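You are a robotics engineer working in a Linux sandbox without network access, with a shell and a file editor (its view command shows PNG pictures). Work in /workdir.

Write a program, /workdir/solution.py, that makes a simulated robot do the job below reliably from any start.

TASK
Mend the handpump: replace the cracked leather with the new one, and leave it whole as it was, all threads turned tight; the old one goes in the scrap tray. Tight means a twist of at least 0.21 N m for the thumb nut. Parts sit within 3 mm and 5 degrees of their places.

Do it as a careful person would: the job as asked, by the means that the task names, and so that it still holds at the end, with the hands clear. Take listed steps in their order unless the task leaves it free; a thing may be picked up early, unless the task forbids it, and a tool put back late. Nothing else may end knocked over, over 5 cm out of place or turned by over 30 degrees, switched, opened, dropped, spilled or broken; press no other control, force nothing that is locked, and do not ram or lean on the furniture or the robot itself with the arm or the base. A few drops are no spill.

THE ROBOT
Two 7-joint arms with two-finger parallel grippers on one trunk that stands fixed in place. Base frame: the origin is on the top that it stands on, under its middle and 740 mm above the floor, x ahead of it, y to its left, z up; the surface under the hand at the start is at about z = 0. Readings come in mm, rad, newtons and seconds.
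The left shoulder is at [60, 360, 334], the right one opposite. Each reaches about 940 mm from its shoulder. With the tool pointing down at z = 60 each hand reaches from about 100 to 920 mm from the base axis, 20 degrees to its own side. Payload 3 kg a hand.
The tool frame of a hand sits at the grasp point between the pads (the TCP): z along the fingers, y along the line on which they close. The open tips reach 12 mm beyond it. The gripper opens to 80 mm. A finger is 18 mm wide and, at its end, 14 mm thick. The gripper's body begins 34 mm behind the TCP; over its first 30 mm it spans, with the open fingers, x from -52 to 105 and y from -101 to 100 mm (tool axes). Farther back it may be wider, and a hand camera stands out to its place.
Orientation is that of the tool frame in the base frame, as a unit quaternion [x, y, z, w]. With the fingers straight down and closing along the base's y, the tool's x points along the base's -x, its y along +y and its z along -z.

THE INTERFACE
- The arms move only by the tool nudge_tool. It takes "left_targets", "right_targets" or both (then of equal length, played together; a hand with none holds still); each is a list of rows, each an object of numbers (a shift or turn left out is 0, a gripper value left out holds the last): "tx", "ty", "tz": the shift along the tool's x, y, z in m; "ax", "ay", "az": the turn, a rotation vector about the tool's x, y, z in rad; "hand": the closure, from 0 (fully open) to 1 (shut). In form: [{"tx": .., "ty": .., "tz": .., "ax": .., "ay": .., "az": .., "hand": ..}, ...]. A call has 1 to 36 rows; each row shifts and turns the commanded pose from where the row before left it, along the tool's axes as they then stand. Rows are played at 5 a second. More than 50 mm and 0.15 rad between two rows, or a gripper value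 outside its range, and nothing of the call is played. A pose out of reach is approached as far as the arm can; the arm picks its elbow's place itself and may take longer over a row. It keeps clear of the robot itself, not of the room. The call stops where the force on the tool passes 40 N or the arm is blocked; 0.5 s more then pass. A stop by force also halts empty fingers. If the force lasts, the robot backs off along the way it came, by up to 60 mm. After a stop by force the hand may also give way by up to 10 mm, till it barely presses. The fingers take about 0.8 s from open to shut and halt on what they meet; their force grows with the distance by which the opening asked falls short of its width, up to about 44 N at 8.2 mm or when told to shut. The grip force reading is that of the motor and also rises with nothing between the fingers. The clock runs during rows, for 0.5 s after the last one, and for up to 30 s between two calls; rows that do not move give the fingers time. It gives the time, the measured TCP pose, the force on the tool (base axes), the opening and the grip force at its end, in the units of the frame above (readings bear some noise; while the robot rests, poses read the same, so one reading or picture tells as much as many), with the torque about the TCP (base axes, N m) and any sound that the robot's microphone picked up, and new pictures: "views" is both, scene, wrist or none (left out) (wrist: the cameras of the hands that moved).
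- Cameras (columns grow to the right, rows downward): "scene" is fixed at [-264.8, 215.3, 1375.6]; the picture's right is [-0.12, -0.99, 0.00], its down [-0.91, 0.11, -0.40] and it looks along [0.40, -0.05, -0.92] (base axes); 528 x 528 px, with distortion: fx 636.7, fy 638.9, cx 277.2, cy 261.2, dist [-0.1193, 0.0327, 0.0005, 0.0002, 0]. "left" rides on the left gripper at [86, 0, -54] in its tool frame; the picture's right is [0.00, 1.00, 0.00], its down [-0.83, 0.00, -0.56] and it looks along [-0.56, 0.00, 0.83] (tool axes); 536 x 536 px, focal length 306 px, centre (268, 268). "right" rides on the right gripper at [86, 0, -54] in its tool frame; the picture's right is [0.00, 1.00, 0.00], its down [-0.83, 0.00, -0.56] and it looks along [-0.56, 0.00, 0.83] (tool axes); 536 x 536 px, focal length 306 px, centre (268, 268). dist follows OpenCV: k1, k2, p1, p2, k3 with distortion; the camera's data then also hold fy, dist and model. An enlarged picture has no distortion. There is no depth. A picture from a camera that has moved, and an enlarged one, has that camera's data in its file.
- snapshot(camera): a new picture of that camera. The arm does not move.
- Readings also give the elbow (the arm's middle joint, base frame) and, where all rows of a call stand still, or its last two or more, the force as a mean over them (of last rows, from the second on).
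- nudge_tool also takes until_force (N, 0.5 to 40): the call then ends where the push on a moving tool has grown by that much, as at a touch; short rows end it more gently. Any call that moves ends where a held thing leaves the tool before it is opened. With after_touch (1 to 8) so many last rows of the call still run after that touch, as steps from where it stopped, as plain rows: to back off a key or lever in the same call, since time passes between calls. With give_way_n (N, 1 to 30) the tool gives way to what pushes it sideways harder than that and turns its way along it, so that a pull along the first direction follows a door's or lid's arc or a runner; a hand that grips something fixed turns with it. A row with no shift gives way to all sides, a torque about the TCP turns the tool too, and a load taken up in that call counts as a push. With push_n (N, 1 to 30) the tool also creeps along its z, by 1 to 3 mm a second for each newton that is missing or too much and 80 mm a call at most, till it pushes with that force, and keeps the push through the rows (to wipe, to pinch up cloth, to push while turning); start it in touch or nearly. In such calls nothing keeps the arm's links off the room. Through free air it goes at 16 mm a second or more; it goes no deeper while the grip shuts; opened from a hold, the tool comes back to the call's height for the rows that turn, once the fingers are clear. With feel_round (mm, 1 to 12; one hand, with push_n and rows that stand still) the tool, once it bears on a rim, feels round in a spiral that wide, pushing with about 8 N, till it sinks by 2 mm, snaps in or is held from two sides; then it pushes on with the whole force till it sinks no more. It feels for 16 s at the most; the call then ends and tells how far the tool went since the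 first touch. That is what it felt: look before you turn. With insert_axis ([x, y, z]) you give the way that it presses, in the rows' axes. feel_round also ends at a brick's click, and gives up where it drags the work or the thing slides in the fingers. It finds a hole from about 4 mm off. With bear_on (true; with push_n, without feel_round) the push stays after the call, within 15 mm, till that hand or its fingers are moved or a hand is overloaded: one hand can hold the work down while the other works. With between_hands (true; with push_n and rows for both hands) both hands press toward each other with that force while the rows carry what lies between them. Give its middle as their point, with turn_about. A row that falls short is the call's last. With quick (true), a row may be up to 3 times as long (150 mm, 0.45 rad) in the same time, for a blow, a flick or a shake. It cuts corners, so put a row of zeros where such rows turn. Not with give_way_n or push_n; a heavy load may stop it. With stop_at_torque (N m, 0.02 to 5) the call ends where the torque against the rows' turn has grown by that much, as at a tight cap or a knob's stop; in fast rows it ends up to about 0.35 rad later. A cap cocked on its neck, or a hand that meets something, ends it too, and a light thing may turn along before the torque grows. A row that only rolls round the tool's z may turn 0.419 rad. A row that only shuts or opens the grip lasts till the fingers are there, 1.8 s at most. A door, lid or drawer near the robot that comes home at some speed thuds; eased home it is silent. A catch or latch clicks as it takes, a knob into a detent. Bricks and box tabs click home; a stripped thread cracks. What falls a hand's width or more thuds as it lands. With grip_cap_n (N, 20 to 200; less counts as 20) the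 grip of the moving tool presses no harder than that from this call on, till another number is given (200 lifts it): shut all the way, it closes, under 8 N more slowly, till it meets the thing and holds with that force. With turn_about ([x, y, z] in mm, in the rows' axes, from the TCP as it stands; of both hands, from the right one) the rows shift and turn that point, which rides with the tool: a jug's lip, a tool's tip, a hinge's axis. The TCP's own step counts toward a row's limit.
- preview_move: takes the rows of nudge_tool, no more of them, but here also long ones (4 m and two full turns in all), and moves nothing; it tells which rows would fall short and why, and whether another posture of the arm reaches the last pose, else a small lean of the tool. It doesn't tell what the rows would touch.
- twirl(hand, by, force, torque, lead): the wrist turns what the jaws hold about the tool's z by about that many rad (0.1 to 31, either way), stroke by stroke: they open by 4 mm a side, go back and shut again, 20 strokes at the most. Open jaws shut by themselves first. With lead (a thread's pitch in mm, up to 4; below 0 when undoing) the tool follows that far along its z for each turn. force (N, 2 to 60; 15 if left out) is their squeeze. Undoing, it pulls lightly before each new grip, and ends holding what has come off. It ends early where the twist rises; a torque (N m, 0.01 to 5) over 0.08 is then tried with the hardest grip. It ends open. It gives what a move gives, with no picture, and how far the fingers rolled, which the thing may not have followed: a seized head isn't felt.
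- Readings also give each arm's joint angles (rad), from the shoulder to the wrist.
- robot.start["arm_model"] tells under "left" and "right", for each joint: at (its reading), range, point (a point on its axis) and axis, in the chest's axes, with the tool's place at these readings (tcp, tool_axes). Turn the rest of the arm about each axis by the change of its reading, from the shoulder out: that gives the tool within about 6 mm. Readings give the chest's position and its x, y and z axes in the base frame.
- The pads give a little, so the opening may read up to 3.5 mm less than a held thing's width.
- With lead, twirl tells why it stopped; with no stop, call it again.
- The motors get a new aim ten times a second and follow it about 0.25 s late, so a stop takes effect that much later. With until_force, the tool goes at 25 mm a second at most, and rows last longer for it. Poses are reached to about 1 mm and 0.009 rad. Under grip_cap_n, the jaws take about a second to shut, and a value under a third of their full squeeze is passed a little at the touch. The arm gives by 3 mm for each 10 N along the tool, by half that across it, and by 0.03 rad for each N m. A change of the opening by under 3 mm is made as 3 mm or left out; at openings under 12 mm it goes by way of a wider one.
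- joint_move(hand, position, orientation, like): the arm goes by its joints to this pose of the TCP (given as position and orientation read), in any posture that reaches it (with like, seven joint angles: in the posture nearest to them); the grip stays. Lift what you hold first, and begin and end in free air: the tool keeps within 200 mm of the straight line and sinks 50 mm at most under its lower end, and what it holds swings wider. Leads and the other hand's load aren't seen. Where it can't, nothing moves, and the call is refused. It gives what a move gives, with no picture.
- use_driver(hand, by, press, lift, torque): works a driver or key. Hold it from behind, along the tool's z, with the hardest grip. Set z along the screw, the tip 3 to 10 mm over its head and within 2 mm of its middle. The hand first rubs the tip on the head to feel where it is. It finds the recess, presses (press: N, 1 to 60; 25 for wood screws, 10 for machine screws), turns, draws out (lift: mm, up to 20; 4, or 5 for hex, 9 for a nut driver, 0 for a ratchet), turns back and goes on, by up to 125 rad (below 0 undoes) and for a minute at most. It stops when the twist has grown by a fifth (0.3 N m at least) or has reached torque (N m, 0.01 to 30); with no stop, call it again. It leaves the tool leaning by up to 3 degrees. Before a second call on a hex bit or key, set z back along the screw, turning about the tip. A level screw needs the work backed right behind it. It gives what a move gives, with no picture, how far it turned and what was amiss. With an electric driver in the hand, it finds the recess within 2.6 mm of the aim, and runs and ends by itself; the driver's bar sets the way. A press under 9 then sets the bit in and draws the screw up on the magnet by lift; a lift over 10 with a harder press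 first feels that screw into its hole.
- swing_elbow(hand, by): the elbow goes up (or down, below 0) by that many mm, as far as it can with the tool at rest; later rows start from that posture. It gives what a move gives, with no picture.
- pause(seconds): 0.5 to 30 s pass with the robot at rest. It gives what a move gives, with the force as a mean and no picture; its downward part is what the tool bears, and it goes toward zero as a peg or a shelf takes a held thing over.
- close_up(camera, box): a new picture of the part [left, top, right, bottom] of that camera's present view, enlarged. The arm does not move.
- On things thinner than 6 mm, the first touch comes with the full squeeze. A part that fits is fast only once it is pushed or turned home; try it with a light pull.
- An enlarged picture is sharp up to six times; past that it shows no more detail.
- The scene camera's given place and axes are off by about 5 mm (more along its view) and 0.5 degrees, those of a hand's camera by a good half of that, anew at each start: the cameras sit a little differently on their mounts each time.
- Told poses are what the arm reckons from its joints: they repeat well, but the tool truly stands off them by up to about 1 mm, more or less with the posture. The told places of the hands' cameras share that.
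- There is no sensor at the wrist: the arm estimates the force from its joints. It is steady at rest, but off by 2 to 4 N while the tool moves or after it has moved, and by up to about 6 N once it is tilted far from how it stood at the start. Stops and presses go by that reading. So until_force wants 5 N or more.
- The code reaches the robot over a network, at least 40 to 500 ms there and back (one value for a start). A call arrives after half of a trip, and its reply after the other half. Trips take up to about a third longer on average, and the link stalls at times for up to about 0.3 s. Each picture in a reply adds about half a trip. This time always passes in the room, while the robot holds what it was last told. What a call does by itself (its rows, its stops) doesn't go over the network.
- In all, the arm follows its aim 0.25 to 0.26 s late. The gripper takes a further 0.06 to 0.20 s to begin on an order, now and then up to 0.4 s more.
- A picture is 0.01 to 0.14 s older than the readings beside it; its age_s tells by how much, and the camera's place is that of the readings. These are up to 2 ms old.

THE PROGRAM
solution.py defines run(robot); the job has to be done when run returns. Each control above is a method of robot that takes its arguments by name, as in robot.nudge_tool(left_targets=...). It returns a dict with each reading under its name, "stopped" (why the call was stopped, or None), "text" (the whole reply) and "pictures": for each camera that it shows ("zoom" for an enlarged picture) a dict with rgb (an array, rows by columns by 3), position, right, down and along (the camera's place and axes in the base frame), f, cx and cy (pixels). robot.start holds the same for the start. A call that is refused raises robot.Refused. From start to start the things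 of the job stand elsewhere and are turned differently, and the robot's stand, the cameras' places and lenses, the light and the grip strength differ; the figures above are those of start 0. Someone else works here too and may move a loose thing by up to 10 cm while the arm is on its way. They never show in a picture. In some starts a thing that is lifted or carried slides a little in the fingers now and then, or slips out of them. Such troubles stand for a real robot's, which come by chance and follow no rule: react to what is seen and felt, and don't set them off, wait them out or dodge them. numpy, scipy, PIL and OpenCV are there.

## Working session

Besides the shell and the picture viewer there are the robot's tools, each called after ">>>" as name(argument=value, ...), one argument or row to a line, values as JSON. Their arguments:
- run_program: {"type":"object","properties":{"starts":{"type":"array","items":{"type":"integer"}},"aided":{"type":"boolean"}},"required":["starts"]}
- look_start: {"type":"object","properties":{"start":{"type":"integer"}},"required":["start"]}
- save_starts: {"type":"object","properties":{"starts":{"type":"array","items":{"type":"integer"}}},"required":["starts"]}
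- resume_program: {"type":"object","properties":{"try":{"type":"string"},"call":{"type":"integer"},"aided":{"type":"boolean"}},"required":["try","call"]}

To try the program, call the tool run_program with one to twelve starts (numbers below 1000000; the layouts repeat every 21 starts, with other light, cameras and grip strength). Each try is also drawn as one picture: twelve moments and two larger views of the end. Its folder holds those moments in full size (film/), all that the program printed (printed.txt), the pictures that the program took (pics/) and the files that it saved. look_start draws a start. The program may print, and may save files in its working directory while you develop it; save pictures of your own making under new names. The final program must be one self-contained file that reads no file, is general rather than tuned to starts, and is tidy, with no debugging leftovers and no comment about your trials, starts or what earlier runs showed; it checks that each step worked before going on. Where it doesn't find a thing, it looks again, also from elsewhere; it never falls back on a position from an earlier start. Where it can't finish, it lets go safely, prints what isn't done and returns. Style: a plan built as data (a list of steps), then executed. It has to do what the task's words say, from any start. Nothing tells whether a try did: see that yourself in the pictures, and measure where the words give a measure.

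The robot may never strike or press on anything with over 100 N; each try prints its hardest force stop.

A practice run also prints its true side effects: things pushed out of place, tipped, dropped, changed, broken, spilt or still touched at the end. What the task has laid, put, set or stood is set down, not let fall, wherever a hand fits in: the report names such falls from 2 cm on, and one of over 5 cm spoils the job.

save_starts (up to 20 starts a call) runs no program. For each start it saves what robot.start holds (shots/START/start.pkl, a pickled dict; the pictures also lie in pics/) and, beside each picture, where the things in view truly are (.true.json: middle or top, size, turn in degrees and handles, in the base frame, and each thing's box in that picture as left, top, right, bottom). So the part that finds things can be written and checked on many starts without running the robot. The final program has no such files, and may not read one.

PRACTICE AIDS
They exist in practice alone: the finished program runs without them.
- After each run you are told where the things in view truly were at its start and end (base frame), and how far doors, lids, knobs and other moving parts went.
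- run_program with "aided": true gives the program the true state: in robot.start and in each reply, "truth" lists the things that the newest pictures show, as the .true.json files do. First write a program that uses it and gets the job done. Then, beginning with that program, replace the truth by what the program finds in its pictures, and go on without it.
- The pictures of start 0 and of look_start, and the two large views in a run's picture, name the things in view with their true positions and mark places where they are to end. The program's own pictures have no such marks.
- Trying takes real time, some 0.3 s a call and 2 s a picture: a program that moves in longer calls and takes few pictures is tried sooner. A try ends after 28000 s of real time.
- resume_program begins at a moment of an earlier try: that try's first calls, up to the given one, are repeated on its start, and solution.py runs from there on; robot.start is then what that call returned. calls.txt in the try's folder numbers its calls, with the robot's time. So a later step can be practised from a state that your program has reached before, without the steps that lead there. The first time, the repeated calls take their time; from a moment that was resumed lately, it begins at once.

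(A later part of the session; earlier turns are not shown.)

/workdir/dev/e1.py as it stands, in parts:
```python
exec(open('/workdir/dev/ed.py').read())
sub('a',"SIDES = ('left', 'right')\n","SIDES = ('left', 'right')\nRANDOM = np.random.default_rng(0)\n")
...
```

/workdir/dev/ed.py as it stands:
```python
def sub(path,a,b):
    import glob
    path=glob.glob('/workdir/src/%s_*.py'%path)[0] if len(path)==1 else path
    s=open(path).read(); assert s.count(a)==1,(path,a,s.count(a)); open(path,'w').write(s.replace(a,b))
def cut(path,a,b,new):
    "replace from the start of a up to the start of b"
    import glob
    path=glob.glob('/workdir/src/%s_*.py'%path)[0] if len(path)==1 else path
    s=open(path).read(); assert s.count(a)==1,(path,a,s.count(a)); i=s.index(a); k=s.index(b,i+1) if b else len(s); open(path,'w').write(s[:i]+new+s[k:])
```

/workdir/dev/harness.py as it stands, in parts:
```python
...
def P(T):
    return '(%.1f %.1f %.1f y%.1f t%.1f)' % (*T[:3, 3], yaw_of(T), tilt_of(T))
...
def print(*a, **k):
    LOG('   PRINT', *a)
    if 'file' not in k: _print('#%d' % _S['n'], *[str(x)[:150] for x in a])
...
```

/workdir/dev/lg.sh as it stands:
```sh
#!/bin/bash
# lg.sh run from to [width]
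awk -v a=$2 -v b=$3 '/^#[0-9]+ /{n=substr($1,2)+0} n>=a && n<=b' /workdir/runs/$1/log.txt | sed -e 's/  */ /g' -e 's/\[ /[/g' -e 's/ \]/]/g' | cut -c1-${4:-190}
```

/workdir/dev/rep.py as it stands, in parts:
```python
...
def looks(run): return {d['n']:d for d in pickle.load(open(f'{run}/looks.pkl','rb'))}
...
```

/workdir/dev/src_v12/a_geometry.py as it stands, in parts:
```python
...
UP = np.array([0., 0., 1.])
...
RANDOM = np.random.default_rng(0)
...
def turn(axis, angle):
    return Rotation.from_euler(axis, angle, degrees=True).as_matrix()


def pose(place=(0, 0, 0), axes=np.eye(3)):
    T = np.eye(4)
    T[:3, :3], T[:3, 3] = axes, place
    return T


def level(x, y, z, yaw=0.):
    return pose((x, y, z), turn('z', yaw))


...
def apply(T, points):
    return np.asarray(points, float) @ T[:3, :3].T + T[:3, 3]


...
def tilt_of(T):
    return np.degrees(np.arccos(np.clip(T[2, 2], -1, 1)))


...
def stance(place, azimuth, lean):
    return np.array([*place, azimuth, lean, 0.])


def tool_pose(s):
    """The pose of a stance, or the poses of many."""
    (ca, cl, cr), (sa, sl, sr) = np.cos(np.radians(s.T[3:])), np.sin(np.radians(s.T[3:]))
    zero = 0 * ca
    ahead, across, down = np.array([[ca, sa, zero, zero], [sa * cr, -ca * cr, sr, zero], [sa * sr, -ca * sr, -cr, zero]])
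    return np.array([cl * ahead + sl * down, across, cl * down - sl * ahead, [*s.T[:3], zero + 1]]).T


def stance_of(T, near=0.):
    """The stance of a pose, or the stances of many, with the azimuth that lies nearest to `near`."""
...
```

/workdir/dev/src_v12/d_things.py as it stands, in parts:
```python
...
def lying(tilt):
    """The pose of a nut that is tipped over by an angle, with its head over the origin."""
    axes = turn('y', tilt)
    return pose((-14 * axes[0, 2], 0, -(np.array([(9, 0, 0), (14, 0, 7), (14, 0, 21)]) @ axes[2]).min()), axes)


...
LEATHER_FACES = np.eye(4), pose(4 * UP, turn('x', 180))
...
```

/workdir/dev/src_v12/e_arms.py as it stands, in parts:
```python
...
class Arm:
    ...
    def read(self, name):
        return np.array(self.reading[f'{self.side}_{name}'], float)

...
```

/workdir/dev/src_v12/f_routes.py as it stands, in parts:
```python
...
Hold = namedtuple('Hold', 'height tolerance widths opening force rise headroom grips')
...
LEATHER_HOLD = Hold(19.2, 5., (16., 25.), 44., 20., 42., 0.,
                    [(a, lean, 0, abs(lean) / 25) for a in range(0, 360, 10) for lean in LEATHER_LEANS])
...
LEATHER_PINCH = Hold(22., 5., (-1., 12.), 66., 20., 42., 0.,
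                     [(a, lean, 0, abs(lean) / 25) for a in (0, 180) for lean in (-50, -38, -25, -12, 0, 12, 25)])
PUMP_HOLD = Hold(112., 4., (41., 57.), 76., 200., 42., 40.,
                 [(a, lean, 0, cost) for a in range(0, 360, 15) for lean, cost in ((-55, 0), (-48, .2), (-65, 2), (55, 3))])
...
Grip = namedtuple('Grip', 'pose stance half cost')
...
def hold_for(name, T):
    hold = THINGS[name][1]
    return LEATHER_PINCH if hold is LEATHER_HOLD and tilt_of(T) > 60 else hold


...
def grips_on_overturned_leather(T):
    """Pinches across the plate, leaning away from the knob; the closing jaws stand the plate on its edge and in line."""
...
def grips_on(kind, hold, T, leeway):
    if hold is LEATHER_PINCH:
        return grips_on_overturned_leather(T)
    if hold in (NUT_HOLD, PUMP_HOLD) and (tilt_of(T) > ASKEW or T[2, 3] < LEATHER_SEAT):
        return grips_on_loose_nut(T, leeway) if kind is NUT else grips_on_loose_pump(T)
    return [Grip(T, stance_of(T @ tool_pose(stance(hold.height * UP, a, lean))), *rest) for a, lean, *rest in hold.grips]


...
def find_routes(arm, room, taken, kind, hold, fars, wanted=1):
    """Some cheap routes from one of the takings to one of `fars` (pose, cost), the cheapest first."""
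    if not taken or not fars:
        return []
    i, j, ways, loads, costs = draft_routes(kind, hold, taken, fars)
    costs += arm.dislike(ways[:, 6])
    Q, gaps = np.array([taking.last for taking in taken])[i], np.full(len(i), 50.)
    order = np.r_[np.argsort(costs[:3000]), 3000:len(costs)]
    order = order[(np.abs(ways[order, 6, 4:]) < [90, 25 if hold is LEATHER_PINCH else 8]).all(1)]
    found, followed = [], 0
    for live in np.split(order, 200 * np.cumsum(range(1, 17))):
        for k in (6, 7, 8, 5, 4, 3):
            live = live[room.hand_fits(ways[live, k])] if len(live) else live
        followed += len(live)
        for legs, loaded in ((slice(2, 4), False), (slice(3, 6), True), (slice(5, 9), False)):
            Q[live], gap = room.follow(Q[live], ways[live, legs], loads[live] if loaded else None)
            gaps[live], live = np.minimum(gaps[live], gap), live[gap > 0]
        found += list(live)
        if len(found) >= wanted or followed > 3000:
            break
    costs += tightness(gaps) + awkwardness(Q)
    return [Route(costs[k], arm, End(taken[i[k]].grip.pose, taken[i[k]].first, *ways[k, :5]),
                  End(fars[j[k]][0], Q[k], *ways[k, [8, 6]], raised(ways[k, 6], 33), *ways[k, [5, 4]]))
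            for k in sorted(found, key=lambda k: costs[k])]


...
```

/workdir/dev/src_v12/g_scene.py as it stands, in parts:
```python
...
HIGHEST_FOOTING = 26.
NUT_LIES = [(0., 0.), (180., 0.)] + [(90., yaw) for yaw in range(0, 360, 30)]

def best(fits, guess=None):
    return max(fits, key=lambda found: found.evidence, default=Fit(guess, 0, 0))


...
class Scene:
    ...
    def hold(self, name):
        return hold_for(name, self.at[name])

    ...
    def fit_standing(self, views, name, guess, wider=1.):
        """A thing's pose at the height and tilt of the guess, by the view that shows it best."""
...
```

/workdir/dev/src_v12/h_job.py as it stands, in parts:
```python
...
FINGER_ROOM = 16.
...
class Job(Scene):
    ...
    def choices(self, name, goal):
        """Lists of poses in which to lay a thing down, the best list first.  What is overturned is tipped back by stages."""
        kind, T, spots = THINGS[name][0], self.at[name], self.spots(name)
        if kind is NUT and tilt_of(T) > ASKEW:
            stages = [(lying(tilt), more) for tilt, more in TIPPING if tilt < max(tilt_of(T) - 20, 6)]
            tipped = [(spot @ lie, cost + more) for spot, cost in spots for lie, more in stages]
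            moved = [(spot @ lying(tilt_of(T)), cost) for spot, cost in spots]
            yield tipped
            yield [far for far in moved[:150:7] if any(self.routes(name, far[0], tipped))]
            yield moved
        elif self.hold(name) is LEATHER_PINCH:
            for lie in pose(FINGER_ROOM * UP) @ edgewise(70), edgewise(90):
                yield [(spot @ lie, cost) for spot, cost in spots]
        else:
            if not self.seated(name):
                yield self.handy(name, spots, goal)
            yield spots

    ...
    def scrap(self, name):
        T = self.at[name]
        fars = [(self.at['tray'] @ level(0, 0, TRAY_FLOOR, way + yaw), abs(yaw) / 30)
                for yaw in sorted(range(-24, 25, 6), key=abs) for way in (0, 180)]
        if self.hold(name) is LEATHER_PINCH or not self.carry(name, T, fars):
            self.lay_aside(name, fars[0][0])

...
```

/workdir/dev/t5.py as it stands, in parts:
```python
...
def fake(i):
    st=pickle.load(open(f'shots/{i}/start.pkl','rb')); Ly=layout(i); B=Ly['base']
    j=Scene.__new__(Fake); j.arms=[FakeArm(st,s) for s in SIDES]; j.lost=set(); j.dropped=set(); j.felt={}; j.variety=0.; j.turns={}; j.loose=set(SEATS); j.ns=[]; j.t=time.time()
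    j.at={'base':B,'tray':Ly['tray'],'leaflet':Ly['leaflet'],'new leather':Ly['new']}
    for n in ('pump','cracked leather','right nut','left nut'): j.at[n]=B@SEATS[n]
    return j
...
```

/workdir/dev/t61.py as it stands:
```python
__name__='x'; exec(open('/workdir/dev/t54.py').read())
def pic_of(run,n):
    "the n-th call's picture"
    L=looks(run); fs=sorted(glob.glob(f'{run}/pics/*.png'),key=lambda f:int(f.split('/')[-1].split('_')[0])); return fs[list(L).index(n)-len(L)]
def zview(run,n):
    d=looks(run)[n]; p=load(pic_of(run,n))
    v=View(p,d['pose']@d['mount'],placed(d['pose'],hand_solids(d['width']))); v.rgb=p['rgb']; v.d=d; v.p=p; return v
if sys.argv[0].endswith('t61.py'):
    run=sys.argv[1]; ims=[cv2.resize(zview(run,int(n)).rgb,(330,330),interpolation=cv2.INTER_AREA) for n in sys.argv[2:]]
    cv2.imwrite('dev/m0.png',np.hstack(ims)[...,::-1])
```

```bash
cd /workdir; cat src/c_vision.py; cat dev/drop.py; cat dev/dropn.py
```

```text
# ------------------------------------------------------------------------------------------ vision

def bilinear(image, uv):
    uv = (uv - .5).astype(np.float32)
    return cv2.remap(image, uv[..., 0], uv[..., 1], cv2.INTER_LINEAR, borderMode=cv2.BORDER_REPLICATE)


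def told_camera(picture):
    axes = np.array([picture['right'], picture['down'], picture['along']], float).T
    return pose(picture['position'], Rotation.from_matrix(axes).as_matrix())


class View:
    """A picture with its camera; the channels are log brightness, redness and yellowness."""

    def __init__(self, picture, camera, screens=()):
        self.camera, self.eye, self.screens = camera, camera[:3, 3], list(screens)
        self.f, self.centre = picture['f'], np.array([picture['cx'], picture['cy']])
        self.size = np.array(picture['rgb'].shape[1::-1])
        r, g, b = cv2.split(cv2.GaussianBlur(picture['rgb'].astype(np.float32), (0, 0), .8))
        total = r + g + b + 30
        self.channels = np.dstack([np.log(total), (r - g) / total, (g - b) / total])

    def project(self, points):
        local = (points - self.eye) @ self.camera[:3, :3]
        return self.centre + self.f * local[..., :2] / np.maximum(local[..., 2:], 1.)

    def inside(self, uv, border=3.):
        return ((uv > border) & (uv < self.size - border)).all(-1)

    def sees(self, points, solids):
        seen = self.inside(self.project(points))
        if self.screens + solids:
            seen[seen] = ~Solids(self.screens + solids).hide(points[seen], self.eye)
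        return seen

    def rays(self, uv):
        return unit(np.c_[(uv - self.centre) / self.f, np.ones(len(uv))] @ self.camera[:3, :3].T)

    def brass(self, solids):
        """For each pixel, from 0 to 1, how much it looks like brass; those that show the solids count half."""
        yellow = self.channels[..., 2] - .8 * np.maximum(self.channels[..., 1] - .06, 0)
        brass = np.clip((yellow - np.median(yellow)) / .12, 0, 1).astype(np.float32)
        rows, columns = np.nonzero(brass > .2)
        rays = self.rays(np.c_[columns, rows] + .5)
        known = Solids(solids).hide(self.eye + rays * (self.eye[2] - 1) / np.maximum(-rays[:, 2:], .2), self.eye)
        brass[rows[known], columns[known]] /= 2
        return brass

    def from_above(self, corner, step):
        """The homography from the cells of a level grid to this picture."""
        lens = np.array([[self.f, 0, self.centre[0] - .5], [0, self.f, self.centre[1] - .5], [0, 0, 1]])
        return lens @ self.camera[:3, :3].T @ np.c_[[step, 0, 0], [0, step, 0], corner - self.eye]


class Probe:
    """The edges of a thing near the pose T that one view should show."""

    def __init__(self, view, kind, T, others):
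        rows = kind.edges(apply(inverse(T), view.eye))
        rows = rows[view.sees(apply(T, rows[:, :3] + 2.5 * rows[:, 6:9]), placed(T, kind.solids) + others)]
        self.view, self.rows, self.tones = view, rows, TONES[rows[:, 9].astype(int)]
        self.pixels = view.f / np.linalg.norm(apply(T, rows[:, :3]) - view.eye, axis=1)

    def lines(self, poses):
        """For each pose: where the edges lie in the picture, and the directions along them and out of the thing."""
        uv, ahead, outside = (self.view.project(riding(poses, self.rows[:, :3] + .2 * shift))
                              for shift in (0., self.rows[:, 3:6], self.rows[:, 6:9]))
        along = unit(ahead - uv + 1e-9)
        across = along[..., ::-1] * [1, -1]
        return uv, along, across * np.sign(((outside - uv) * across).sum(-1, keepdims=True))

    def strength(self, rise):
        signed = (rise * self.tones[:, :3]).sum(-1)
        return np.maximum(signed + self.tones[:, 3] * np.linalg.norm(rise * ANY_TONE, axis=-1), 0)

    def contrast(self, poses, margin):
        """For each pose: how well the colours change across the edges, within a margin on either side."""
        reach = np.maximum(margin * self.pixels, 1.5)[:, None]
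        image = cv2.blur(self.view.channels, (int(np.median(reach) / 2) * 2 + 1,) * 2)
        scores = []
        for batch in np.array_split(poses, 1 + len(poses) // 2000):
            uv, _, across = self.lines(batch)
            rise = bilinear(image, uv + reach * across) - bilinear(image, uv - reach * across)
            scores.append((np.tanh(self.strength(rise) / 2) * self.view.inside(uv)).sum(1))
        return np.concatenate(scores)

    def misses(self, T, window):
        """Per edge point: how many pixels it lies off the nearest edge, how the pose moves it, and its weight."""
        tolerance = 1.2 + window * self.pixels
        (uv, *moved), (along, *_), (across, *_) = self.lines(nudged(T, .05 * np.eye(7, 6, -1)))
        offsets = .5 * np.arange(-int(2 * tolerance.max()) - 7, int(2 * tolerance.max()) + 8)
        line = uv + offsets[:, None, None] * across
        profile = sum(bilinear(self.view.channels, line + k * along) for k in (-2, -1, 0, 1, 2)) / 5
        strength = self.strength(profile[6:] - profile[:-6]) * self.view.inside(line[3:-3], 1)
        low, mid, high, offsets = strength[:-2], strength[1:-1], strength[2:], offsets[4:-4]
        nearness = np.maximum(1 - (offsets[:, None] / tolerance) ** 2, 0)
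        merit = ((mid >= low) & (mid > high) & (mid > .35)) * mid * nearness
        pick = merit.argmax(0), np.arange(len(uv))
        bend = np.minimum(low[pick] - 2 * mid[pick] + high[pick], -1e-6)
        miss = offsets[pick[0]] + .25 * np.clip((low[pick] - high[pick]) / bend, -1, 1)
        weight = (merit[pick] > 0) * np.tanh(mid[pick]) * (nearness[pick] / np.hypot(.6, .25 * self.pixels)) ** 2
        return miss, ((moved - uv) * across).sum(2).T / .05, weight


def capture(probes, T, spans):
    """The pose within +-spans whose edges fall best on those in the pictures, by ever finer sampling."""
    radius = np.linalg.norm(probes[0].rows[:, :3], axis=1).mean()
    per_mm = np.repeat([1., np.degrees(1 / radius)], 3)
    margin = np.clip((spans / per_mm).max() / 2.5, 1.5, min(radius / 9, 6.))
    count = np.clip(3 * np.prod(np.maximum(2 * spans / per_mm / margin, 1)), 400, 8000)
    changes = RANDOM.uniform(-spans, spans, (int(count), 6))
    while True:
        scores = sum(probe.contrast(nudged(T, changes), margin) for probe in probes)
        best = changes[np.argsort(-scores)[:20]]
        if margin < 1:
            return nudged(T, best)[0]
        changes = np.clip(np.repeat(best, 20, 0) + RANDOM.normal(0, margin / 2 * per_mm, (400, 6)), -spans, spans)
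        margin *= .65


class Fit(namedtuple('Fit', 'pose found missed')):
    """A pose, with the numbers of edge points that the pictures bore out and did not."""

    @property
    def share(self):
        return self.found / max(self.found + self.missed, 1)

    @property
    def evidence(self):
        return self.found - self.missed


def fit(views, kind, guess, spans, slack, others=()):
    """Refine a pose by the thing's edges.

    `spans` is how far to search and `slack` how far the pose may be expected to stray, both as
    three shifts and three turns in the thing's axes.
    """
    def probes_at(T):
        probes = [probe for probe in (Probe(view, kind, T, list(others)) for view in views) if len(probe.rows)]
        return probes if sum(len(probe.rows) for probe in probes) >= 12 else []
    T, probes, slack = guess, probes_at(guess), np.array(slack, float)
    if probes and any(spans):
        T = capture(probes, T, np.array(spans, float))
        probes = probes_at(T)
    if not probes:
        return Fit(guess, 0, 0)
    for window in (1.2, 1.2, .8, .6, .4, .4, .3, .3):
        miss, moves, weight = (np.concatenate(part) for part in zip(*(probe.misses(T, window) for probe in probes)))
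        stray = inverse(guess) @ T
        stray = np.r_[stray[:3, 3], Rotation.from_matrix(stray[:3, :3]).as_rotvec(degrees=True)]
        normal = moves.T @ (moves * weight[:, None]) + np.diag(slack ** -2)
        T = nudged(T, np.linalg.solve(normal, moves.T @ (weight * miss) - stray / slack ** 2)[None])[0]
    return Fit(T, int(np.sum(weight > 0)), int(np.sum(weight == 0)))


def search(views, kind, low, high, z, step=5.):
    """Poses of an upright thing between two corners of the bench, the likeliest first."""
    shape = tuple(int(n) + 1 for n in (np.subtract(high, low) / step))
    rows = kind.edges(1e6 * UP)
    rows = rows[np.linspace(0, len(rows) - 1, min(len(rows), 44)).astype(int)]
    outward = rows[:, 6:9] * [kind.margin, kind.margin, 0] / np.sqrt(.5)
    yaws = np.arange(0, kind.period, 7.5)
    score = np.zeros((len(yaws), shape[1], shape[0]), np.float32)
    for view, tone in itertools.product(views, set(rows[:, 9])):
        image = cv2.GaussianBlur(view.channels @ TONES[int(tone), :3].astype(np.float32), (0, 0), 1.)
        for (k, yaw), i in itertools.product(enumerate(yaws), np.flatnonzero(rows[:, 9] == tone)):
            outer, inner = (cv2.warpPerspective(image, view.from_above(apply(level(*low, z, yaw), p), step), shape,
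                                                flags=cv2.WARP_INVERSE_MAP | cv2.INTER_NEAREST, borderValue=np.nan)
                            for p in (rows[i, :3] + outward[i], rows[i, :3] - outward[i]))
            rise = np.clip(outer - inner, -1, 1.25) - .25
            np.add(score[k], rise, out=score[k], where=np.isfinite(rise))
    best = score.max(0)
    rows_, columns = np.nonzero((best == cv2.dilate(best, np.ones((9, 9)))) & (best > .15 * len(rows)))
    return [level(low[0] + step * c, low[1] + step * r, z, yaws[score[:, r, c].argmax()])
            for r, c in sorted(zip(rows_, columns), key=lambda cell: -best[cell])]

DROPS = {'pump': [6, 9], 'new leather': [8], 'cracked leather': [7]}
_deliver = Job.deliver
def deliver(self, arm, name, source, goal):
    if _S.get('step') in DROPS.get(name, []):
        DROPS[name].remove(_S['step'])
        rng = np.random.default_rng(int(abs(arm.pose[:3, 3].sum() + arm.joints.sum()) * 1e4))
        way = [source.lifted, source.over, source.via, goal.over]
        passed = [s for leg in range(1, len(way)) for s in between(way[leg - 1], way[leg], 18., 6.)]
        arm.go(passed[:1 + int(len(passed) * rng.random() ** 1.3)] + [min(arm.width + 14, 80)], step=18.1, swing=6.1)
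        arm.go([0., 0.])
        raise Trouble('TEST DROP of the ' + name)
    return _deliver(self, arm, name, source, goal)
Job.deliver = deliver

DROPS = {'right nut': [3, 12], 'left nut': [5, 10]}
_deliver = Job.deliver
def deliver(self, arm, name, source, goal):
    if _S.get('step') in DROPS.get(name, []):
        DROPS[name].remove(_S['step'])
        rng = np.random.default_rng(int(abs(arm.pose[:3, 3].sum() + arm.joints.sum()) * 1e4))
        way = [source.lifted, source.over, source.via, goal.over]
        passed = [s for leg in range(1, len(way)) for s in between(way[leg - 1], way[leg], 18., 6.)]
        arm.go(passed[:1 + int(len(passed) * rng.random() ** 1.3)] + [min(arm.width + 14, 80)], step=18.1, swing=6.1)
        arm.go([0., 0.])
        raise Trouble('TEST DROP of the ' + name)
    return _deliver(self, arm, name, source, goal)
Job.deliver = deliver
```

```bash
cd /workdir; ls runs/048_start198/*.pkl; grep -n -E "examine|seek|PRINT" runs/048_start198/log.txt | grep -E "right nut" | cut -c1-200 | head -40; grep -E "close_ " runs/048_start198/log.txt | grep -E "t5[0-9]" | cut -c1-200 | head; cat dev/rep.py | head -50; cat dev/t54.py | head -30
```

```text
runs/048_start198/hops.pkl
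runs/048_start198/looks.pkl
runs/048_start198/state_0_5.pkl
runs/048_start198/state_10_438.pkl
runs/048_start198/state_11_477.pkl
runs/048_start198/state_12_1018.pkl
runs/048_start198/state_12_1032.pkl
runs/048_start198/state_12_1080.pkl
runs/048_start198/state_12_1101.pkl
runs/048_start198/state_12_1141.pkl
runs/048_start198/state_12_1155.pkl
runs/048_start198/state_12_1179.pkl
runs/048_start198/state_12_1197.pkl
runs/048_start198/state_12_1229.pkl
runs/048_start198/state_12_1245.pkl
runs/048_start198/state_12_1294.pkl
runs/048_start198/state_12_588.pkl
runs/048_start198/state_12_626.pkl
runs/048_start198/state_12_643.pkl
runs/048_start198/state_12_665.pkl
runs/048_start198/state_12_704.pkl
runs/048_start198/state_12_718.pkl
runs/048_start198/state_12_767.pkl
runs/048_start198/state_12_806.pkl
runs/048_start198/state_12_820.pkl
runs/048_start198/state_12_846.pkl
runs/048_start198/state_12_858.pkl
runs/048_start198/state_12_873.pkl
runs/048_start198/state_12_913.pkl
runs/048_start198/state_12_927.pkl
runs/048_start198/state_12_964.pkl
runs/048_start198/state_12_979.pkl
runs/048_start198/state_1_38.pkl
runs/048_start198/state_2_91.pkl
runs/048_start198/state_3_97.pkl
runs/048_start198/state_4_129.pkl
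runs/048_start198/state_5_185.pkl
runs/048_start198/state_6_219.pkl
runs/048_start198/state_6_254.pkl
runs/048_start198/state_6_272.pkl
runs/048_start198/state_6_300.pkl
runs/048_start198/state_7_332.pkl
runs/048_start198/state_8_365.pkl
runs/048_start198/state_9_402.pkl
71:   > examine . right nut (184.3 -34.2 79.0 y-90.6 t0.0) 1.4 -> (184.9 -31.3 79.0 y-90.6 t0.0) share 0.91 n 60 [0.1s]
119:   > examine . right nut (185.5 -31.9 86.5 y-90.6 t0.0) -> (187.4 -36.8 86.5 y-90.6 t0.0) share 0.82 n 58 [0.1s]
154:   > examine . right nut (185.5 -31.9 86.5 y-90.6 t0.0) 1.4 -> (184.3 -31.0 86.5 y-90.6 t0.0) share 0.92 n 68 [0.1s]
180:   > examine . right nut (360.2 30.1 0.0 y30.0 t0.0) -> (360.7 36.1 -0.0 y30.0 t0.0) share 0.92 n 132 [0.1s]
246:   > examine . right nut (360.7 36.1 -0.0 y30.0 t0.0) -> (361.5 36.4 -0.0 y30.0 t0.0) share 0.92 n 132 [0.1s]
297:   > examine . right nut (361.5 36.4 -0.0 y30.0 t0.0) -> (359.0 31.2 -0.0 y30.0 t0.0) share 0.92 n 133 [0.1s]
354:   > examine . right nut (359.0 31.2 -0.0 y30.0 t0.0) -> (361.2 36.4 -0.0 y30.0 t0.0) share 0.94 n 136 [0.1s]
400:   > examine . right nut (361.2 36.4 -0.0 y30.0 t0.0) -> (355.3 42.4 21.0 y-150.0 t180.0) share 0.62 n 54 [1.9s]
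479:   > examine . right nut (355.3 42.4 21.0 y-150.0 t180.0) -> (340.2 48.1 14.0 y-92.4 t90.0) share 0.63 n 59 [1.9s]
528:   > examine . right nut (340.2 48.1 14.0 y-92.4 t90.0) -> (355.7 39.2 14.0 y-104.7 t90.0) share 0.62 n 106 [1.9s]
587:   > examine . right nut (355.7 39.2 14.0 y-104.7 t90.0) -> (350.7 37.4 14.0 y-155.8 t90.0) share 0.61 n 58 [1.7s]
646:   > examine . right nut (350.7 37.4 14.0 y-155.8 t90.0) -> (352.6 42.0 14.0 y-159.9 t90.0) share 0.60 n 102 [1.8s]
704:   > examine . right nut (352.6 42.0 14.0 y-159.9 t90.0) -> (350.8 42.7 14.0 y-173.6 t90.0) share 0.60 n 102 [1.6s]
829:   > examine . right nut (350.8 42.7 14.0 y-173.6 t90.0) -> (350.8 41.1 14.0 y-119.3 t90.0) share 0.63 n 106 [1.5s]
882:   > examine . right nut (350.8 41.1 14.0 y-119.3 t90.0) 1.4 -> (356.2 38.4 14.0 y-159.0 t90.0) share 0.48 n 45 [1.0s]
884:   PRINT put the right nut on: the right nut is not where it was
903:   > examine . right nut (354.8 39.1 14.0 y-124.8 t90.0) -> (351.2 38.0 14.0 y-148.9 t90.0) share 0.60 n 103 [1.4s]
906:   > examine . right nut (290.4 163.8 4.0 y-0.0 t0.0) -> (304.5 165.0 18.0 y29.8 t90.0) share 0.48 n 20 [1.1s]
909:   > examine . right nut (264.8 -396.6 40.0 y-0.0 t0.0) -> (255.8 -384.0 54.0 y-3.5 t90.0) share 0.66 n 61 [1.4s]
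910:   > seek right nut . . -> True [4.4s]
924:   > examine . right nut (351.2 38.0 14.0 y-148.9 t90.0) 1.4 -> (340.3 36.2 14.0 y-155.3 t90.0) share 0.65 n 51 [0.6s]
926:   PRINT put the right nut on: the right nut lies otherwise than it seemed
938:   > examine . right nut (340.3 36.2 14.0 y-155.3 t90.0) -> (349.5 40.5 14.0 y162.1 t90.0) share 0.62 n 104 [1.5s]
989:   > examine . right nut (349.5 40.5 14.0 y162.1 t90.0) 1.4 -> (357.5 37.9 14.0 y-121.9 t90.0) share 0.50 n 37 [1.0s]
991:   PRINT put the right nut on: the right nut is not where it was
1007:   > examine . right nut (353.7 43.6 14.0 y173.3 t90.0) -> (351.6 43.4 14.0 y-113.7 t90.0) share 0.61 n 103 [1.6s]
1010:   > examine . right nut (231.1 301.8 4.0 y0.0 t0.0) -> (235.2 293.1 18.0 y89.1 t90.0) share 0.58 n 40 [1.3s]
1013:   > examine . right nut (245.5 245.2 4.0 y-0.0 t0.0) -> (251.2 232.7 18.0 y-74.1 t90.0) share 0.48 n 15 [1.2s]
1014:   > seek right nut . . -> True [4.7s]
1057:   > examine . right nut (351.6 43.4 14.0 y-113.7 t90.0) 1.4 -> (343.3 35.3 14.0 y-113.4 t90.0) share 0.56 n 50 [1.3s]
1059:   PRINT put the right nut on: the right nut lies otherwise than it seemed
1070:   > examine . right nut (343.3 35.3 14.0 y-113.4 t90.0) -> (349.3 40.5 14.0 y141.7 t90.0) share 0.60 n 102 [1.9s]
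1120:   > examine . right nut (349.3 40.5 14.0 y141.7 t90.0) 1.4 -> (337.5 38.0 14.0 y45.0 t90.0) share 0.45 n 23 [1.3s]
1122:   PRINT put the right nut on: the right nut is not where it was
1139:   > examine . right nut (344.8 50.6 0.0 y0.0 t0.0) -> (343.0 58.5 14.0 y-63.9 t90.0) share 0.61 n 103 [1.8s]
1142:   > examine . right nut (245.6 244.5 4.0 y-0.0 t0.0) -> (237.7 238.1 18.0 y-158.3 t90.0) share 0.38 n 6 [1.3s]
1144:   > examine . right nut (292.6 -444.6 96.0 y-0.0 t0.0) -> (293.7 -430.4 110.0 y-34.2 t90.0) share 0.44 n 35 [0.8s]
1145:   > seek right nut . . -> True [4.6s]
1163:   > examine . right nut (343.0 58.5 14.0 y-63.9 t90.0) 1.4 -> (336.1 41.1 14.0 y32.7 t90.0) share 0.67 n 62 [1.3s]
1165:   PRINT put the right nut on: the right nut lies otherwise than it seemed
exec(open('/workdir/dev/vis.py').read())
for f in sorted(glob.glob('/workdir/src/[e-z]_*.py')): exec(compile(open(f).read(),f,'exec'))
def looks(run): return {d['n']:d for d in pickle.load(open(f'{run}/looks.pkl','rb'))}
def rview(run,n):
    L=looks(run); d=L[n]; p=load(sorted(glob.glob(f'{run}/pics/*.png'))[list(L).index(n)-len(L)]); v=View(p,d['pose']@d['mount'] if 'mount' in d else d['pose']@MOUNT,placed(d['pose'],hand_solids(d['width']))); v.rgb=p['rgb']; v.d=d; return v
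def P(T): return '(%.1f %.1f %.1f y%.1f t%.1f)' % (*T[:3, 3], yaw_of(T), tilt_of(T))
def others(at,*but): return MAST+[s for n,T in at.items() if n not in but for s in placed(T,THINGS[n][0].solids)]
def groups(v,parts,T,others,win=.6):
    "mean outward miss (mm) per edge group; parts: name -> f(eye) rows"
    out={}
    for k,f in parts.items():
        pr=Probe(v,Kind(f),T,others)
        if not len(pr.rows): continue
        m,_,w=nearest_edges(pr,T,win); ok=w>0
        out[k]=(m/pr.pixels)[ok],len(m)
    return out
def showgroups(gs):
    for k in sorted({k for g in gs for k in g}):
        m=np.concatenate([g[k][0] for g in gs if k in g]); n=sum(g[k][1] for g in gs if k in g)
        if len(m): print('  %-14s found %3d/%3d median %.2f iqr %.2f'%(k,len(m),n,np.median(m),np.subtract(*np.percentile(m,[75,25]))))
        else: print('  %-14s none of %d'%(k,n))
def truepose(d,name):
    t=[t for t in d['truth'] or [] if t['name']==name and 'centre' in t]
    if not t: return None
    t=t[0]; off={'brass pump':(0,11,82)}.get(name,(0,0,11))
    return level(*t['centre'],t['yaw'])@level(*(-np.array(off,float)))
__name__='x'; exec(open('/workdir/dev/t34.py').read())
def rview(run,n):
    L=looks(run); d=L[n]; best_=None
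    fs=sorted(glob.glob(f'{run}/pics/*.png')); k=list(L).index(n)-len(L)
    for kk in sorted(range(-len(fs),0),key=lambda x:abs(x-k)):
        p=load(fs[kk])
        if abs(p['f']-306)<25 and np.linalg.norm(np.array(p['position'])-(d['pose']@d['mount'])[:3,3])<15: break
    v=View(p,d['pose']@d['mount'],placed(d['pose'],hand_solids(d['width']))); v.rgb=p['rgb']; v.d=d; return v
D=pickle.load(open('dev/drops.pkl','rb'))
class Eye:
    def __init__(s,v): s.v=v
    def look(s,*a): return s.v
def setup(i):
    run,name,n,t=D[i]; views=[rview(run,n),rview(run,n+1)]; j=fake(0); j.at=dict(views[0].d['at']); j.lost={name}; j.dropped={name}
    return j,views,name,t
if sys.argv[0].endswith('t54.py'):
  ims=[]
  for i in map(int,sys.argv[1:]):
    j,views,name,t=setup(i); t0=time.time(); out=[]; ex=j.examine
    j.examine=lambda *a:(out.append(ex(*a)) or out[-1])
    ok=j.seek(name,[Eye(v) for v in views],views); T=j.at[name]; c=apply(T,(0,11,82) if name=='pump' else (0,0,11))
    print(i,name[:7],ok,'err',(c-t['centre']).round(),'tilt %.0f/%s'%(tilt_of(T),t.get('tilt')),[(round(f.share,2),f.evidence,int(tilt_of(f.pose))) for f in out],'%.0fs'%(time.time()-t0),flush=True)
```

```bash
cd /workdir; python3 - <<'E'
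exec(open('dev/ed.py').read())
sub('g',"NUT_LIES = [(0., 0.), (180., 0.)] + [(90., yaw) for yaw in range(0, 360, 30)]","NUT_LIES = [(0., 0.), (180., 0.)] + [(tilt, yaw) for tilt in (57., 90.) for yaw in range(0, 360, 30)]")
E
cat > dev/t82.py <<'E'
__name__='x'; exec(open('/workdir/dev/t61.py').read())
import re
run=sys.argv[1]; name=sys.argv[2]; lo,hi=int(sys.argv[3]),int(sys.argv[4])
ns=[]; L=looks(run); truth=None
for l in open(run+'/log.txt'):
    m=re.match(r'#(\d+) close',l)
    if m: ns.append(int(m[1])); continue
    if '> examine' in l and name in l and ns and lo<=ns[-1]<=hi:
        x=[float(v) for v in re.findall(r'-?\d+\.\d',l.split('->')[0])]
        g=level(x[0],x[1],0); 
        vs=[zview(run,n) for n in ns[-2:]]
        j=fake(0); j.at=dict(vs[0].d['at']); j.lost={name}; t0=time.time()
        t=[t for t in vs[-1].d['truth'] or [] if 'nut' in t['name'] and 'centre' in t and np.hypot(t['centre'][0]-x[0],t['centre'][1]-x[1])<30]
        if not t or x[2]>30: ns=[]; continue
        g=level(*t[0]['centre'][:2],0)@level(*RANDOM.normal(0,3,2),0)
        res=[(j.fit_standing(vs,name,g@level(0,0,0,yaw)@lying(tilt),1.4)) for tilt,yaw in NUT_LIES]
        by={}
        for r in res: k=round(tilt_of(r.pose)); by[k]=max(by.get(k,-99),r.evidence)
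        b=best(res); print(ns[-2:],P(b.pose),'%.2f'%b.share,by,'c',apply(b.pose,(0,0,10.5)).round(),'true',t[0]['centre'],t[0]['yaw'],t[0].get('tilt'),'%.1fs'%(time.time()-t0),flush=True)
    if l.startswith('   >') or l.startswith('#') : ns=[] 
E
OMP_NUM_THREADS=1 python3 dev/t82.py runs/048_start198 'right nut' 200 1300 2>&1 | cut -c1-220
```

```text
Traceback (most recent call last):
  File "/workdir/dev/t82.py", line 12, in <module>
    j=fake(0); j.at=dict(vs[0].d['at']); j.lost={name}; t0=time.time()
  File "<string>", line 30, in fake
  File "<string>", line 7, in layout
TypeError: 'NoneType' object is not callable
```

```bash
cd /workdir; sed -i 's/^run=sys.argv\[1\]; name/rn=sys.argv[1]; name/; s/looks(run)/looks(rn)/; s/open(run+/open(rn+/; s/zview(run,n)/zview(rn,n)/; s/truth=None//' dev/t82.py; OMP_NUM_THREADS=1 python3 dev/t82.py runs/048_start198 'right nut' 200 1300 2>&1 | cut -c1-220
```

```text
[214, 215] (359.1 31.1 -0.0 y0.0 t0.0) 0.92 {0: 120, 180: 50, 57: 25, 90: 35} c [359.  31.  10.] true [361.0, 31.0, 11.0] 36.0 0 4.2s
[249, 250] (361.2 36.4 -0.0 y0.0 t0.0) 0.92 {0: 122, 180: 19, 57: 45, 90: 40} c [361.  36.  10.] true [361.0, 31.0, 11.0] 36.0 0 3.6s
[279, 280] (344.8 48.2 14.0 y179.9 t90.0) 0.68 {0: 0, 180: 9, 57: 26, 90: 33} c [355.  48.  14.] true [346.0, 46.0, 13.0] -70.0 58 3.9s
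[329, 330] (337.2 40.6 7.9 y39.6 t57.0) 0.88 {0: 21, 180: 9, 57: 117, 90: 42} c [344.  46.  14.] true [346.0, 46.0, 13.0] -70.0 58 3.8s
[360, 361] (337.7 41.3 7.9 y39.3 t57.0) 0.88 {0: 25, 180: 25, 57: 117, 90: 32} c [345.  47.  14.] true [346.0, 46.0, 13.0] -70.0 58 3.7s
[397, 398] (338.8 39.9 7.9 y40.0 t57.0) 0.89 {0: 11, 180: 1, 57: 120, 90: 31} c [346.  46.  14.] true [346.0, 46.0, 13.0] -70.0 58 3.6s
[433, 434] (337.6 40.8 7.9 y39.2 t57.0) 0.87 {0: 27, 180: 21, 57: 114, 90: 42} c [344.  46.  14.] true [346.0, 46.0, 13.0] -70.0 58 3.7s
[472, 473] (337.3 41.3 7.9 y39.5 t57.0) 0.89 {0: 13, 180: 15, 57: 120, 90: 38} c [344.  47.  14.] true [346.0, 46.0, 13.0] -70.0 58 3.4s
[583, 584] (337.6 40.6 7.9 y39.1 t57.0) 0.84 {0: 2, 180: 7, 57: 105, 90: 38} c [344.  46.  14.] true [346.0, 46.0, 13.0] -70.0 58 3.7s
[626] (337.3 40.6 7.9 y40.8 t57.0) 0.93 {0: -18, 180: -19, 57: 65, 90: 2} c [344.  46.  14.] true [346.0, 46.0, 13.0] -70.0 58 1.9s
[638, 639] (337.8 43.1 7.9 y39.4 t57.0) 0.88 {0: 21, 180: 13, 57: 117, 90: 43} c [345.  49.  14.] true [346.0, 46.0, 13.0] -70.0 58 4.2s
[653] (338.7 41.4 7.9 y40.0 t57.0) 0.96 {0: 14, 180: 6, 57: 66, 90: 25} c [345.  47.  14.] true [346.0, 46.0, 13.0] -70.0 58 1.4s
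[662, 663] (336.9 41.2 7.9 y39.1 t57.0) 0.86 {0: 13, 180: 15, 57: 110, 90: 43} c [344.  47.  14.] true [346.0, 46.0, 13.0] -70.0 58 4.4s
[704] (339.1 40.1 7.9 y40.3 t57.0) 0.90 {0: -16, 180: -19, 57: 61, 90: 0} c [346.  46.  14.] true [346.0, 46.0, 13.0] -70.0 58 2.2s
[713, 714] (338.0 40.6 7.9 y39.8 t57.0) 0.90 {0: 11, 180: 11, 57: 121, 90: 44} c [345.  46.  14.] true [346.0, 46.0, 13.0] -70.0 58 4.6s
[756] (337.2 40.7 7.9 y40.9 t57.0) 0.92 {0: -12, 180: -32, 57: 61, 90: 9} c [344.  46.  14.] true [346.0, 46.0, 13.0] -70.0 58 2.3s
[764, 765] (338.8 41.4 7.9 y39.3 t57.0) 0.86 {0: 21, 180: 12, 57: 112, 90: 40} c [346.  47.  14.] true [346.0, 46.0, 13.0] -70.0 58 4.3s
[806] (338.1 40.3 7.9 y41.4 t57.0) 0.92 {0: -4, 180: -31, 57: 63, 90: 2} c [345.  46.  14.] true [346.0, 46.0, 13.0] -70.0 58 2.2s
[816, 817] (337.8 41.0 7.9 y40.0 t57.0) 0.88 {0: 29, 180: 27, 57: 117, 90: 28} c [345.  47.  14.] true [346.0, 46.0, 13.0] -70.0 58 4.3s
[834] (336.8 41.3 7.9 y34.7 t57.0) 0.76 {0: 7, 180: -2, 57: 40, 90: 28} c [344.  46.  14.] true [346.0, 46.0, 13.0] -70.0 58 2.6s
[843, 844] (337.0 41.8 7.9 y40.1 t57.0) 0.76 {0: 23, 180: 15, 57: 84, 90: 42} c [344.  47.  14.] true [346.0, 46.0, 13.0] -70.0 58 5.0s
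[858] (339.0 39.7 7.9 y40.3 t57.0) 0.91 {0: -23, 180: -25, 57: 62, 90: 5} c [346.  45.  14.] true [346.0, 46.0, 13.0] -70.0 58 2.3s
[868, 869] (339.3 38.5 7.9 y39.6 t57.0) 0.87 {0: 19, 180: 17, 57: 114, 90: 33} c [346.  44.  14.] true [346.0, 46.0, 13.0] -70.0 58 5.2s
[913] (338.7 40.4 7.9 y40.2 t57.0) 0.91 {0: -16, 180: -23, 57: 62, 90: -2} c [345.  46.  14.] true [346.0, 46.0, 13.0] -70.0 58 2.3s
[923, 924] (338.4 40.2 7.9 y39.5 t57.0) 0.86 {0: 19, 180: 9, 57: 112, 90: 34} c [345.  46.  14.] true [346.0, 46.0, 13.0] -70.0 58 5.0s
[964] (338.4 39.8 7.9 y39.7 t57.0) 0.95 {0: -22, 180: -47, 57: 54, 90: 3} c [345.  45.  14.] true [346.0, 46.0, 13.0] -70.0 58 2.5s
[974, 975] (337.3 41.0 7.9 y39.1 t57.0) 0.89 {0: 2, 180: 7, 57: 119, 90: 31} c [344.  47.  14.] true [346.0, 46.0, 13.0] -70.0 58 4.4s
[1018] (337.4 40.1 7.9 y40.9 t57.0) 0.92 {0: -10, 180: -24, 57: 61, 90: 10} c [344.  46.  14.] true [346.0, 46.0, 13.0] -70.0 58 2.3s
[1027, 1028] (338.4 41.0 7.9 y39.5 t57.0) 0.86 {0: 13, 180: 7, 57: 109, 90: 44} c [345.  47.  14.] true [346.0, 46.0, 13.0] -70.0 58 4.0s
[1070] (337.6 39.9 7.9 y41.2 t57.0) 0.92 {0: -16, 180: -18, 57: 63, 90: 6} c [344.  46.  14.] true [346.0, 46.0, 13.0] -70.0 58 2.3s
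[1077, 1078] (338.6 41.3 7.9 y39.7 t57.0) 0.81 {0: 27, 180: 22, 57: 97, 90: 40} c [345.  47.  14.] true [346.0, 46.0, 13.0] -70.0 58 4.2s
[1090] (338.4 41.1 7.9 y40.2 t57.0) 0.93 {0: 10, 180: 6, 57: 62, 90: 29} c [345.  47.  14.] true [346.0, 46.0, 13.0] -70.0 58 2.0s
[1098, 1099] (338.1 42.8 7.9 y39.5 t57.0) 0.72 {0: 19, 180: 9, 57: 69, 90: 39} c [345.  48.  14.] true [346.0, 46.0, 13.0] -70.0 58 4.5s
[1141] (337.5 40.3 7.9 y41.3 t57.0) 0.91 {0: -14, 180: -16, 57: 61, 90: 11} c [344.  46.  14.] true [346.0, 46.0, 13.0] -70.0 58 2.3s
[1150, 1151] (338.9 41.2 7.9 y39.9 t57.0) 0.86 {0: 17, 180: 13, 57: 112, 90: 29} c [346.  47.  14.] true [346.0, 46.0, 13.0] -70.0 58 4.6s
[1168] (338.6 39.6 7.9 y40.1 t57.0) 0.93 {0: -3, 180: -23, 57: 63, 90: 13} c [345.  45.  14.] true [346.0, 46.0, 13.0] -70.0 58 2.3s
[1190, 1191] (417.5 393.1 14.0 y-19.2 t90.0) 0.60 {0: -2, 180: -14, 57: 19, 90: 38} c [428. 391.  14.] true [428.0, 389.0, 13.0] -98.0 90 4.6s
[1196, 1197] (418.0 390.2 14.0 y-4.3 t90.0) 0.86 {0: 4, 180: 6, 57: 21, 90: 134} c [428. 389.  14.] true [428.0, 389.0, 13.0] -98.0 90 5.1s
[1220] (417.3 390.0 14.0 y176.2 t90.0) 0.94 {0: 1, 180: 14, 57: 8, 90: 64} c [428. 388.  14.] true [428.0, 389.0, 13.0] -98.0 90 2.1s
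[1242, 1243] (423.6 325.0 14.0 y53.8 t90.0) 0.86 {0: -7, 180: 1, 57: 30, 90: 111} c [416. 317.  14.] true [413.0, 317.0, 13.0] 137.0 90 4.1s
[1282] (419.7 324.4 14.0 y38.4 t90.0) 0.91 {0: -6, 180: 0, 57: -1, 90: 63} c [413. 317.  14.] true [413.0, 317.0, 13.0] 137.0 90 2.3s
```

```bash
cd /workdir; python3 - <<'E'
exec(open('dev/ed.py').read())
sub('f',"PUMP_HOLD = Hold(112.","""LEATHER_BY_EDGES = LEATHER_PINCH._replace(height=6., widths=(36., 56.))
OVERTURNED = LEATHER_PINCH, LEATHER_BY_EDGES
PUMP_HOLD = Hold(112.""")
sub('f',"""    return LEATHER_PINCH if hold is LEATHER_HOLD and tilt_of(T) > 60 else hold
""","""    if hold is LEATHER_HOLD and tilt_of(T) > 60:
        return LEATHER_PINCH if abs(T[2, 1]) > .35 else LEATHER_BY_EDGES
    return hold
""")
sub('f',"""        return grips_on_overturned_leather(T)
""","""        return grips_on_overturned_leather(T)
    if hold is LEATHER_BY_EDGES:
        return [Grip(T, stance_of(T @ LEATHER_FACES[1] @ tool_pose(stance((x, 0, hold.height), a, lean))), *rest)
                for x in (-32, 32) for a, lean, *rest in hold.grips]
""")
sub('f',"25 if hold is LEATHER_PINCH else 8","45 if hold in OVERTURNED else 8")
sub('h',"""        elif self.hold(name) is LEATHER_PINCH:
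""","""        elif self.hold(name) is LEATHER_BY_EDGES:
            yield [(spot @ pose(3 * FINGER_ROOM * UP, turn('x', roll)), cost) for spot, cost in spots for roll in (-138, 138)]
        elif self.hold(name) is LEATHER_PINCH:
""")
sub('h',"if self.hold(name) is LEATHER_PINCH or not self.carry","if self.hold(name) in OVERTURNED or not self.carry")
E
ls runs/048_start190/*.pkl | tr '\n' ' '; sh dev/lg.sh 048_start190 268 300 170 | head -60
```

```text
runs/048_start190/hops.pkl runs/048_start190/looks.pkl runs/048_start190/state_0_7.pkl runs/048_start190/state_1_38.pkl runs/048_start190/state_2_105.pkl runs/048_start190/state_3_109.pkl runs/048_start190/state_4_139.pkl runs/048_start190/state_5_192.pkl runs/048_start190/state_6_225.pkl runs/048_start190/state_7_257.pkl runs/048_start190/state_7_276.pkl runs/048_start190/state_7_305.pkl runs/048_start190/state_7_320.pkl runs/048_start190/state_7_343.pkl runs/048_start190/state_7_358.pkl runs/048_start190/state_7_380.pkl runs/048_start190/state_7_394.pkl runs/048_start190/state_7_416.pkl runs/048_start190/state_7_431.pkl runs/048_start190/state_7_454.pkl runs/048_start190/state_7_469.pkl runs/048_start190/state_7_492.pkl runs/048_start190/state_7_506.pkl runs/048_start190/state_7_528.pkl runs/048_start190/state_7_550.pkl runs/048_start190/state_7_573.pkl runs/048_start190/state_7_588.pkl runs/048_start190/state_7_612.pkl runs/048_start190/state_7_627.pkl runs/048_start190/state_7_649.pkl runs/048_start190/state_7_664.pkl runs/048_start190/state_7_686.pkl runs/048_start190/state_7_702.pkl runs/048_start190/state_7_725.pkl runs/048_start190/state_7_740.pkl runs/048_start190/state_7_763.pkl runs/048_start190/state_7_778.pkl runs/048_start190/state_7_801.pkl runs/048_start190/state_7_816.pkl runs/048_start190/state_7_840.pkl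 runs/048_start190/state_7_855.pkl #268 nudge r t671.5 r1 [186. -61. 143.7 90.4 10.22 -0.04] e[-0.02 -0.67 0.34] lag-0.18 F[0. 0.7 1.7] Tz0.11 w43.7 g0 
#269 nudge r t674.3 r11 [186.1 -70.1 89.5 90.4 10.14 -0.12] e[-0.02 -0.22 0.3] lag-0.19 F[0.8 1.1 1.5] Tz-0.11 w43.7 g0 
 > reach_for right cracked leather (186.1 -69.9 70.0 y-89.4 t0.0) [186.12 -69.88 89.2 90.59 10. -0.] -> (3.6 0.1 19.2 y179.8 t169.9) [0.1s]
#270 nudge r t676.5 r2 [186.1 -70.1 89.4 90.4 10.14 -0.12] e[-0.02 -0.22 0.2] lag-0.19 F[0.6 1. 1.5] Tz-0.11 w19.7 g19 
#271 nudge r t678.9 r9 [186.4 -70.4 116. 90.49 10.15 0.04] e[0.28 -0.51 -0.21] lag-0.10 F[0.9 1.5 -1.1] Tz-0.06 w19.2 g17 
#272 nudge r t679.9 r2 [186.7 -70.5 131.8 90.49 10.15 0.04] e[0.58 -0.62 0.56] lag-0.10 F[-0.5 0.4 -1.3] Tz-0.17 w19.2 g16 
#273 nudge r t681.5 r22 [233. -22.9 151.3 89.26 10.22 -0.1] e[47.65 -166.88 95.06] lag2.76 F[-0.6 0.6 0.5] Tz0.02 w5.7 g0 ['stopped in row 6 (right hand): the held thing 
 !! deliver right cracked leather End[186.12 -69.88 89.2 90.59 10. -0.] End[185.31 143.97 23.2 86.5 10. -0.] -> the right arm stopped: stopped in row 6 (right hand): the 
 PRINT put the cracked leather in the scrap tray: the right arm stopped: stopped in row 6 (right hand): the held thing left the tool; the commanded pose is now the measur
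#274 pause None t683.6 
#275 nudge r t685.0 r2 [232.8 -23. 151.1 89.26 10.06 -0.1] e[-0.2 -0.1 -0.2] lag-0.00 F[-0.6 0.6 0.4] Tz0.02 w44.0 g0 
#276 nudge r t687.2 r8 [233.4 -11. 220.2 89.26 10.06 -0.1] e[0.12 -0.52 0.01] lag-0.00 F[0.6 0.6 -1.5] Tz-0.05 w44.0 g0 
=== step 7 () after call 276
#277 joint r t689.7 r0 [343.8 -100.2 295.8 0.51 6.99 13.89] F[0.2 2.2 -0.7] Tz0.06 w44.0 g0 
#278 joint r t692.0 r0 [393.6 -227. 379.8 -91.81 -13.78 15.59] F[0.5 -0.4 0.4] Tz-0.07 w44.0 g0 
#279 joint r t694.4 r0 [373.2 -349. 464.8 -177.65 -25.16 -7.35] F[0.3 1.9 -0.5] Tz0.17 w44.0 g0 
#280 joint r t695.6 r0 [296.8 -301.6 472.6 179.63 -29.65 18.48] F[1.5 0.8 -0.6] Tz-0.12 w44.0 g0 
#281 joint l t696.8 r0 [297.6 302.2 472.5 -179.84 -29.73 -18.53] F[-0.2 0.4 1.] Tz-0.19 w40.2 g0 
#282 snaps l tNone thumb n[403 24 11] y-72 t0 cracked[326 9 11] y-140 t180 
#283 snaps r tNone 
 > still_there pump . -> True [0.2s]
#284 close l tNone 
#285 close r tNone 
 > examine . right nut (299.9 -239.9 -0.0 y-90.0 t0.0) -> (294.6 -239.5 -0.0 y-90.0 t0.0) share 0.86 n 117 [0.1s]
 > still_there right nut . -> True [0.2s]
#286 close l tNone 
#287 close r tNone 
 > examine . left nut (330.8 0.9 -0.0 y90.0 t0.0) -> (348.7 -12.3 14.0 y126.0 t90.0) share 0.38 n 35 [1.7s]
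 > still_there left nut . -> False [1.8s]
#288 close l tNone 
#289 close r tNone 
 > examine . left nut (403.8 26.3 0.0 y0.0 t0.0) -> (398.6 25.3 -0.0 y0.0 t0.0) share 0.94 n 133 [0.1s]
#290 close l tNone 
#291 close r tNone 
 > examine . left nut (485.3 252.1 0.0 y-0.0 t0.0) -> (491.1 265.9 14.0 y-54.6 t90.0) share 0.60 n 27 [1.1s]
#292 close l tNone 
#293 close r tNone 
 > examine . left nut (564.7 269.0 0.0 y0.0 t0.0) -> (558.5 279.9 14.0 y-102.0 t90.0) share 0.31 n 11 [1.3s]
 > seek left nut . . -> True [2.9s]
 > still_there tray . -> True [0.1s]
 > still_there new leather . -> True [0.1s]
 > still_there leaflet . -> True [0.2s]
#294 close l tNone 
#295 close r tNone 
 > examine . cracked leather (325.1 9.1 16.6 y41.0 t1.2) -> (322.4 9.1 16.6 y40.7 t1.2) share 0.81 n 165 [0.2s]
#296 close l tNone 
#297 close r tNone 
 > examine . cracked leather (325.0 9.1 20.6 y41.0 t178.8) -> (322.5 8.6 20.2 y40.6 t178.9) share 0.89 n 84 [0.4s]
#298 close l tNone 
#299 close r tNone 
 > examine . cracked leather (185.4 -65.0 68.0 y-90.9 t0.0) -> (182.8 -66.4 68.0 y-90.6 t0.0) share 0.58 n 52 [0.2s]
#300 close l tNone 
```

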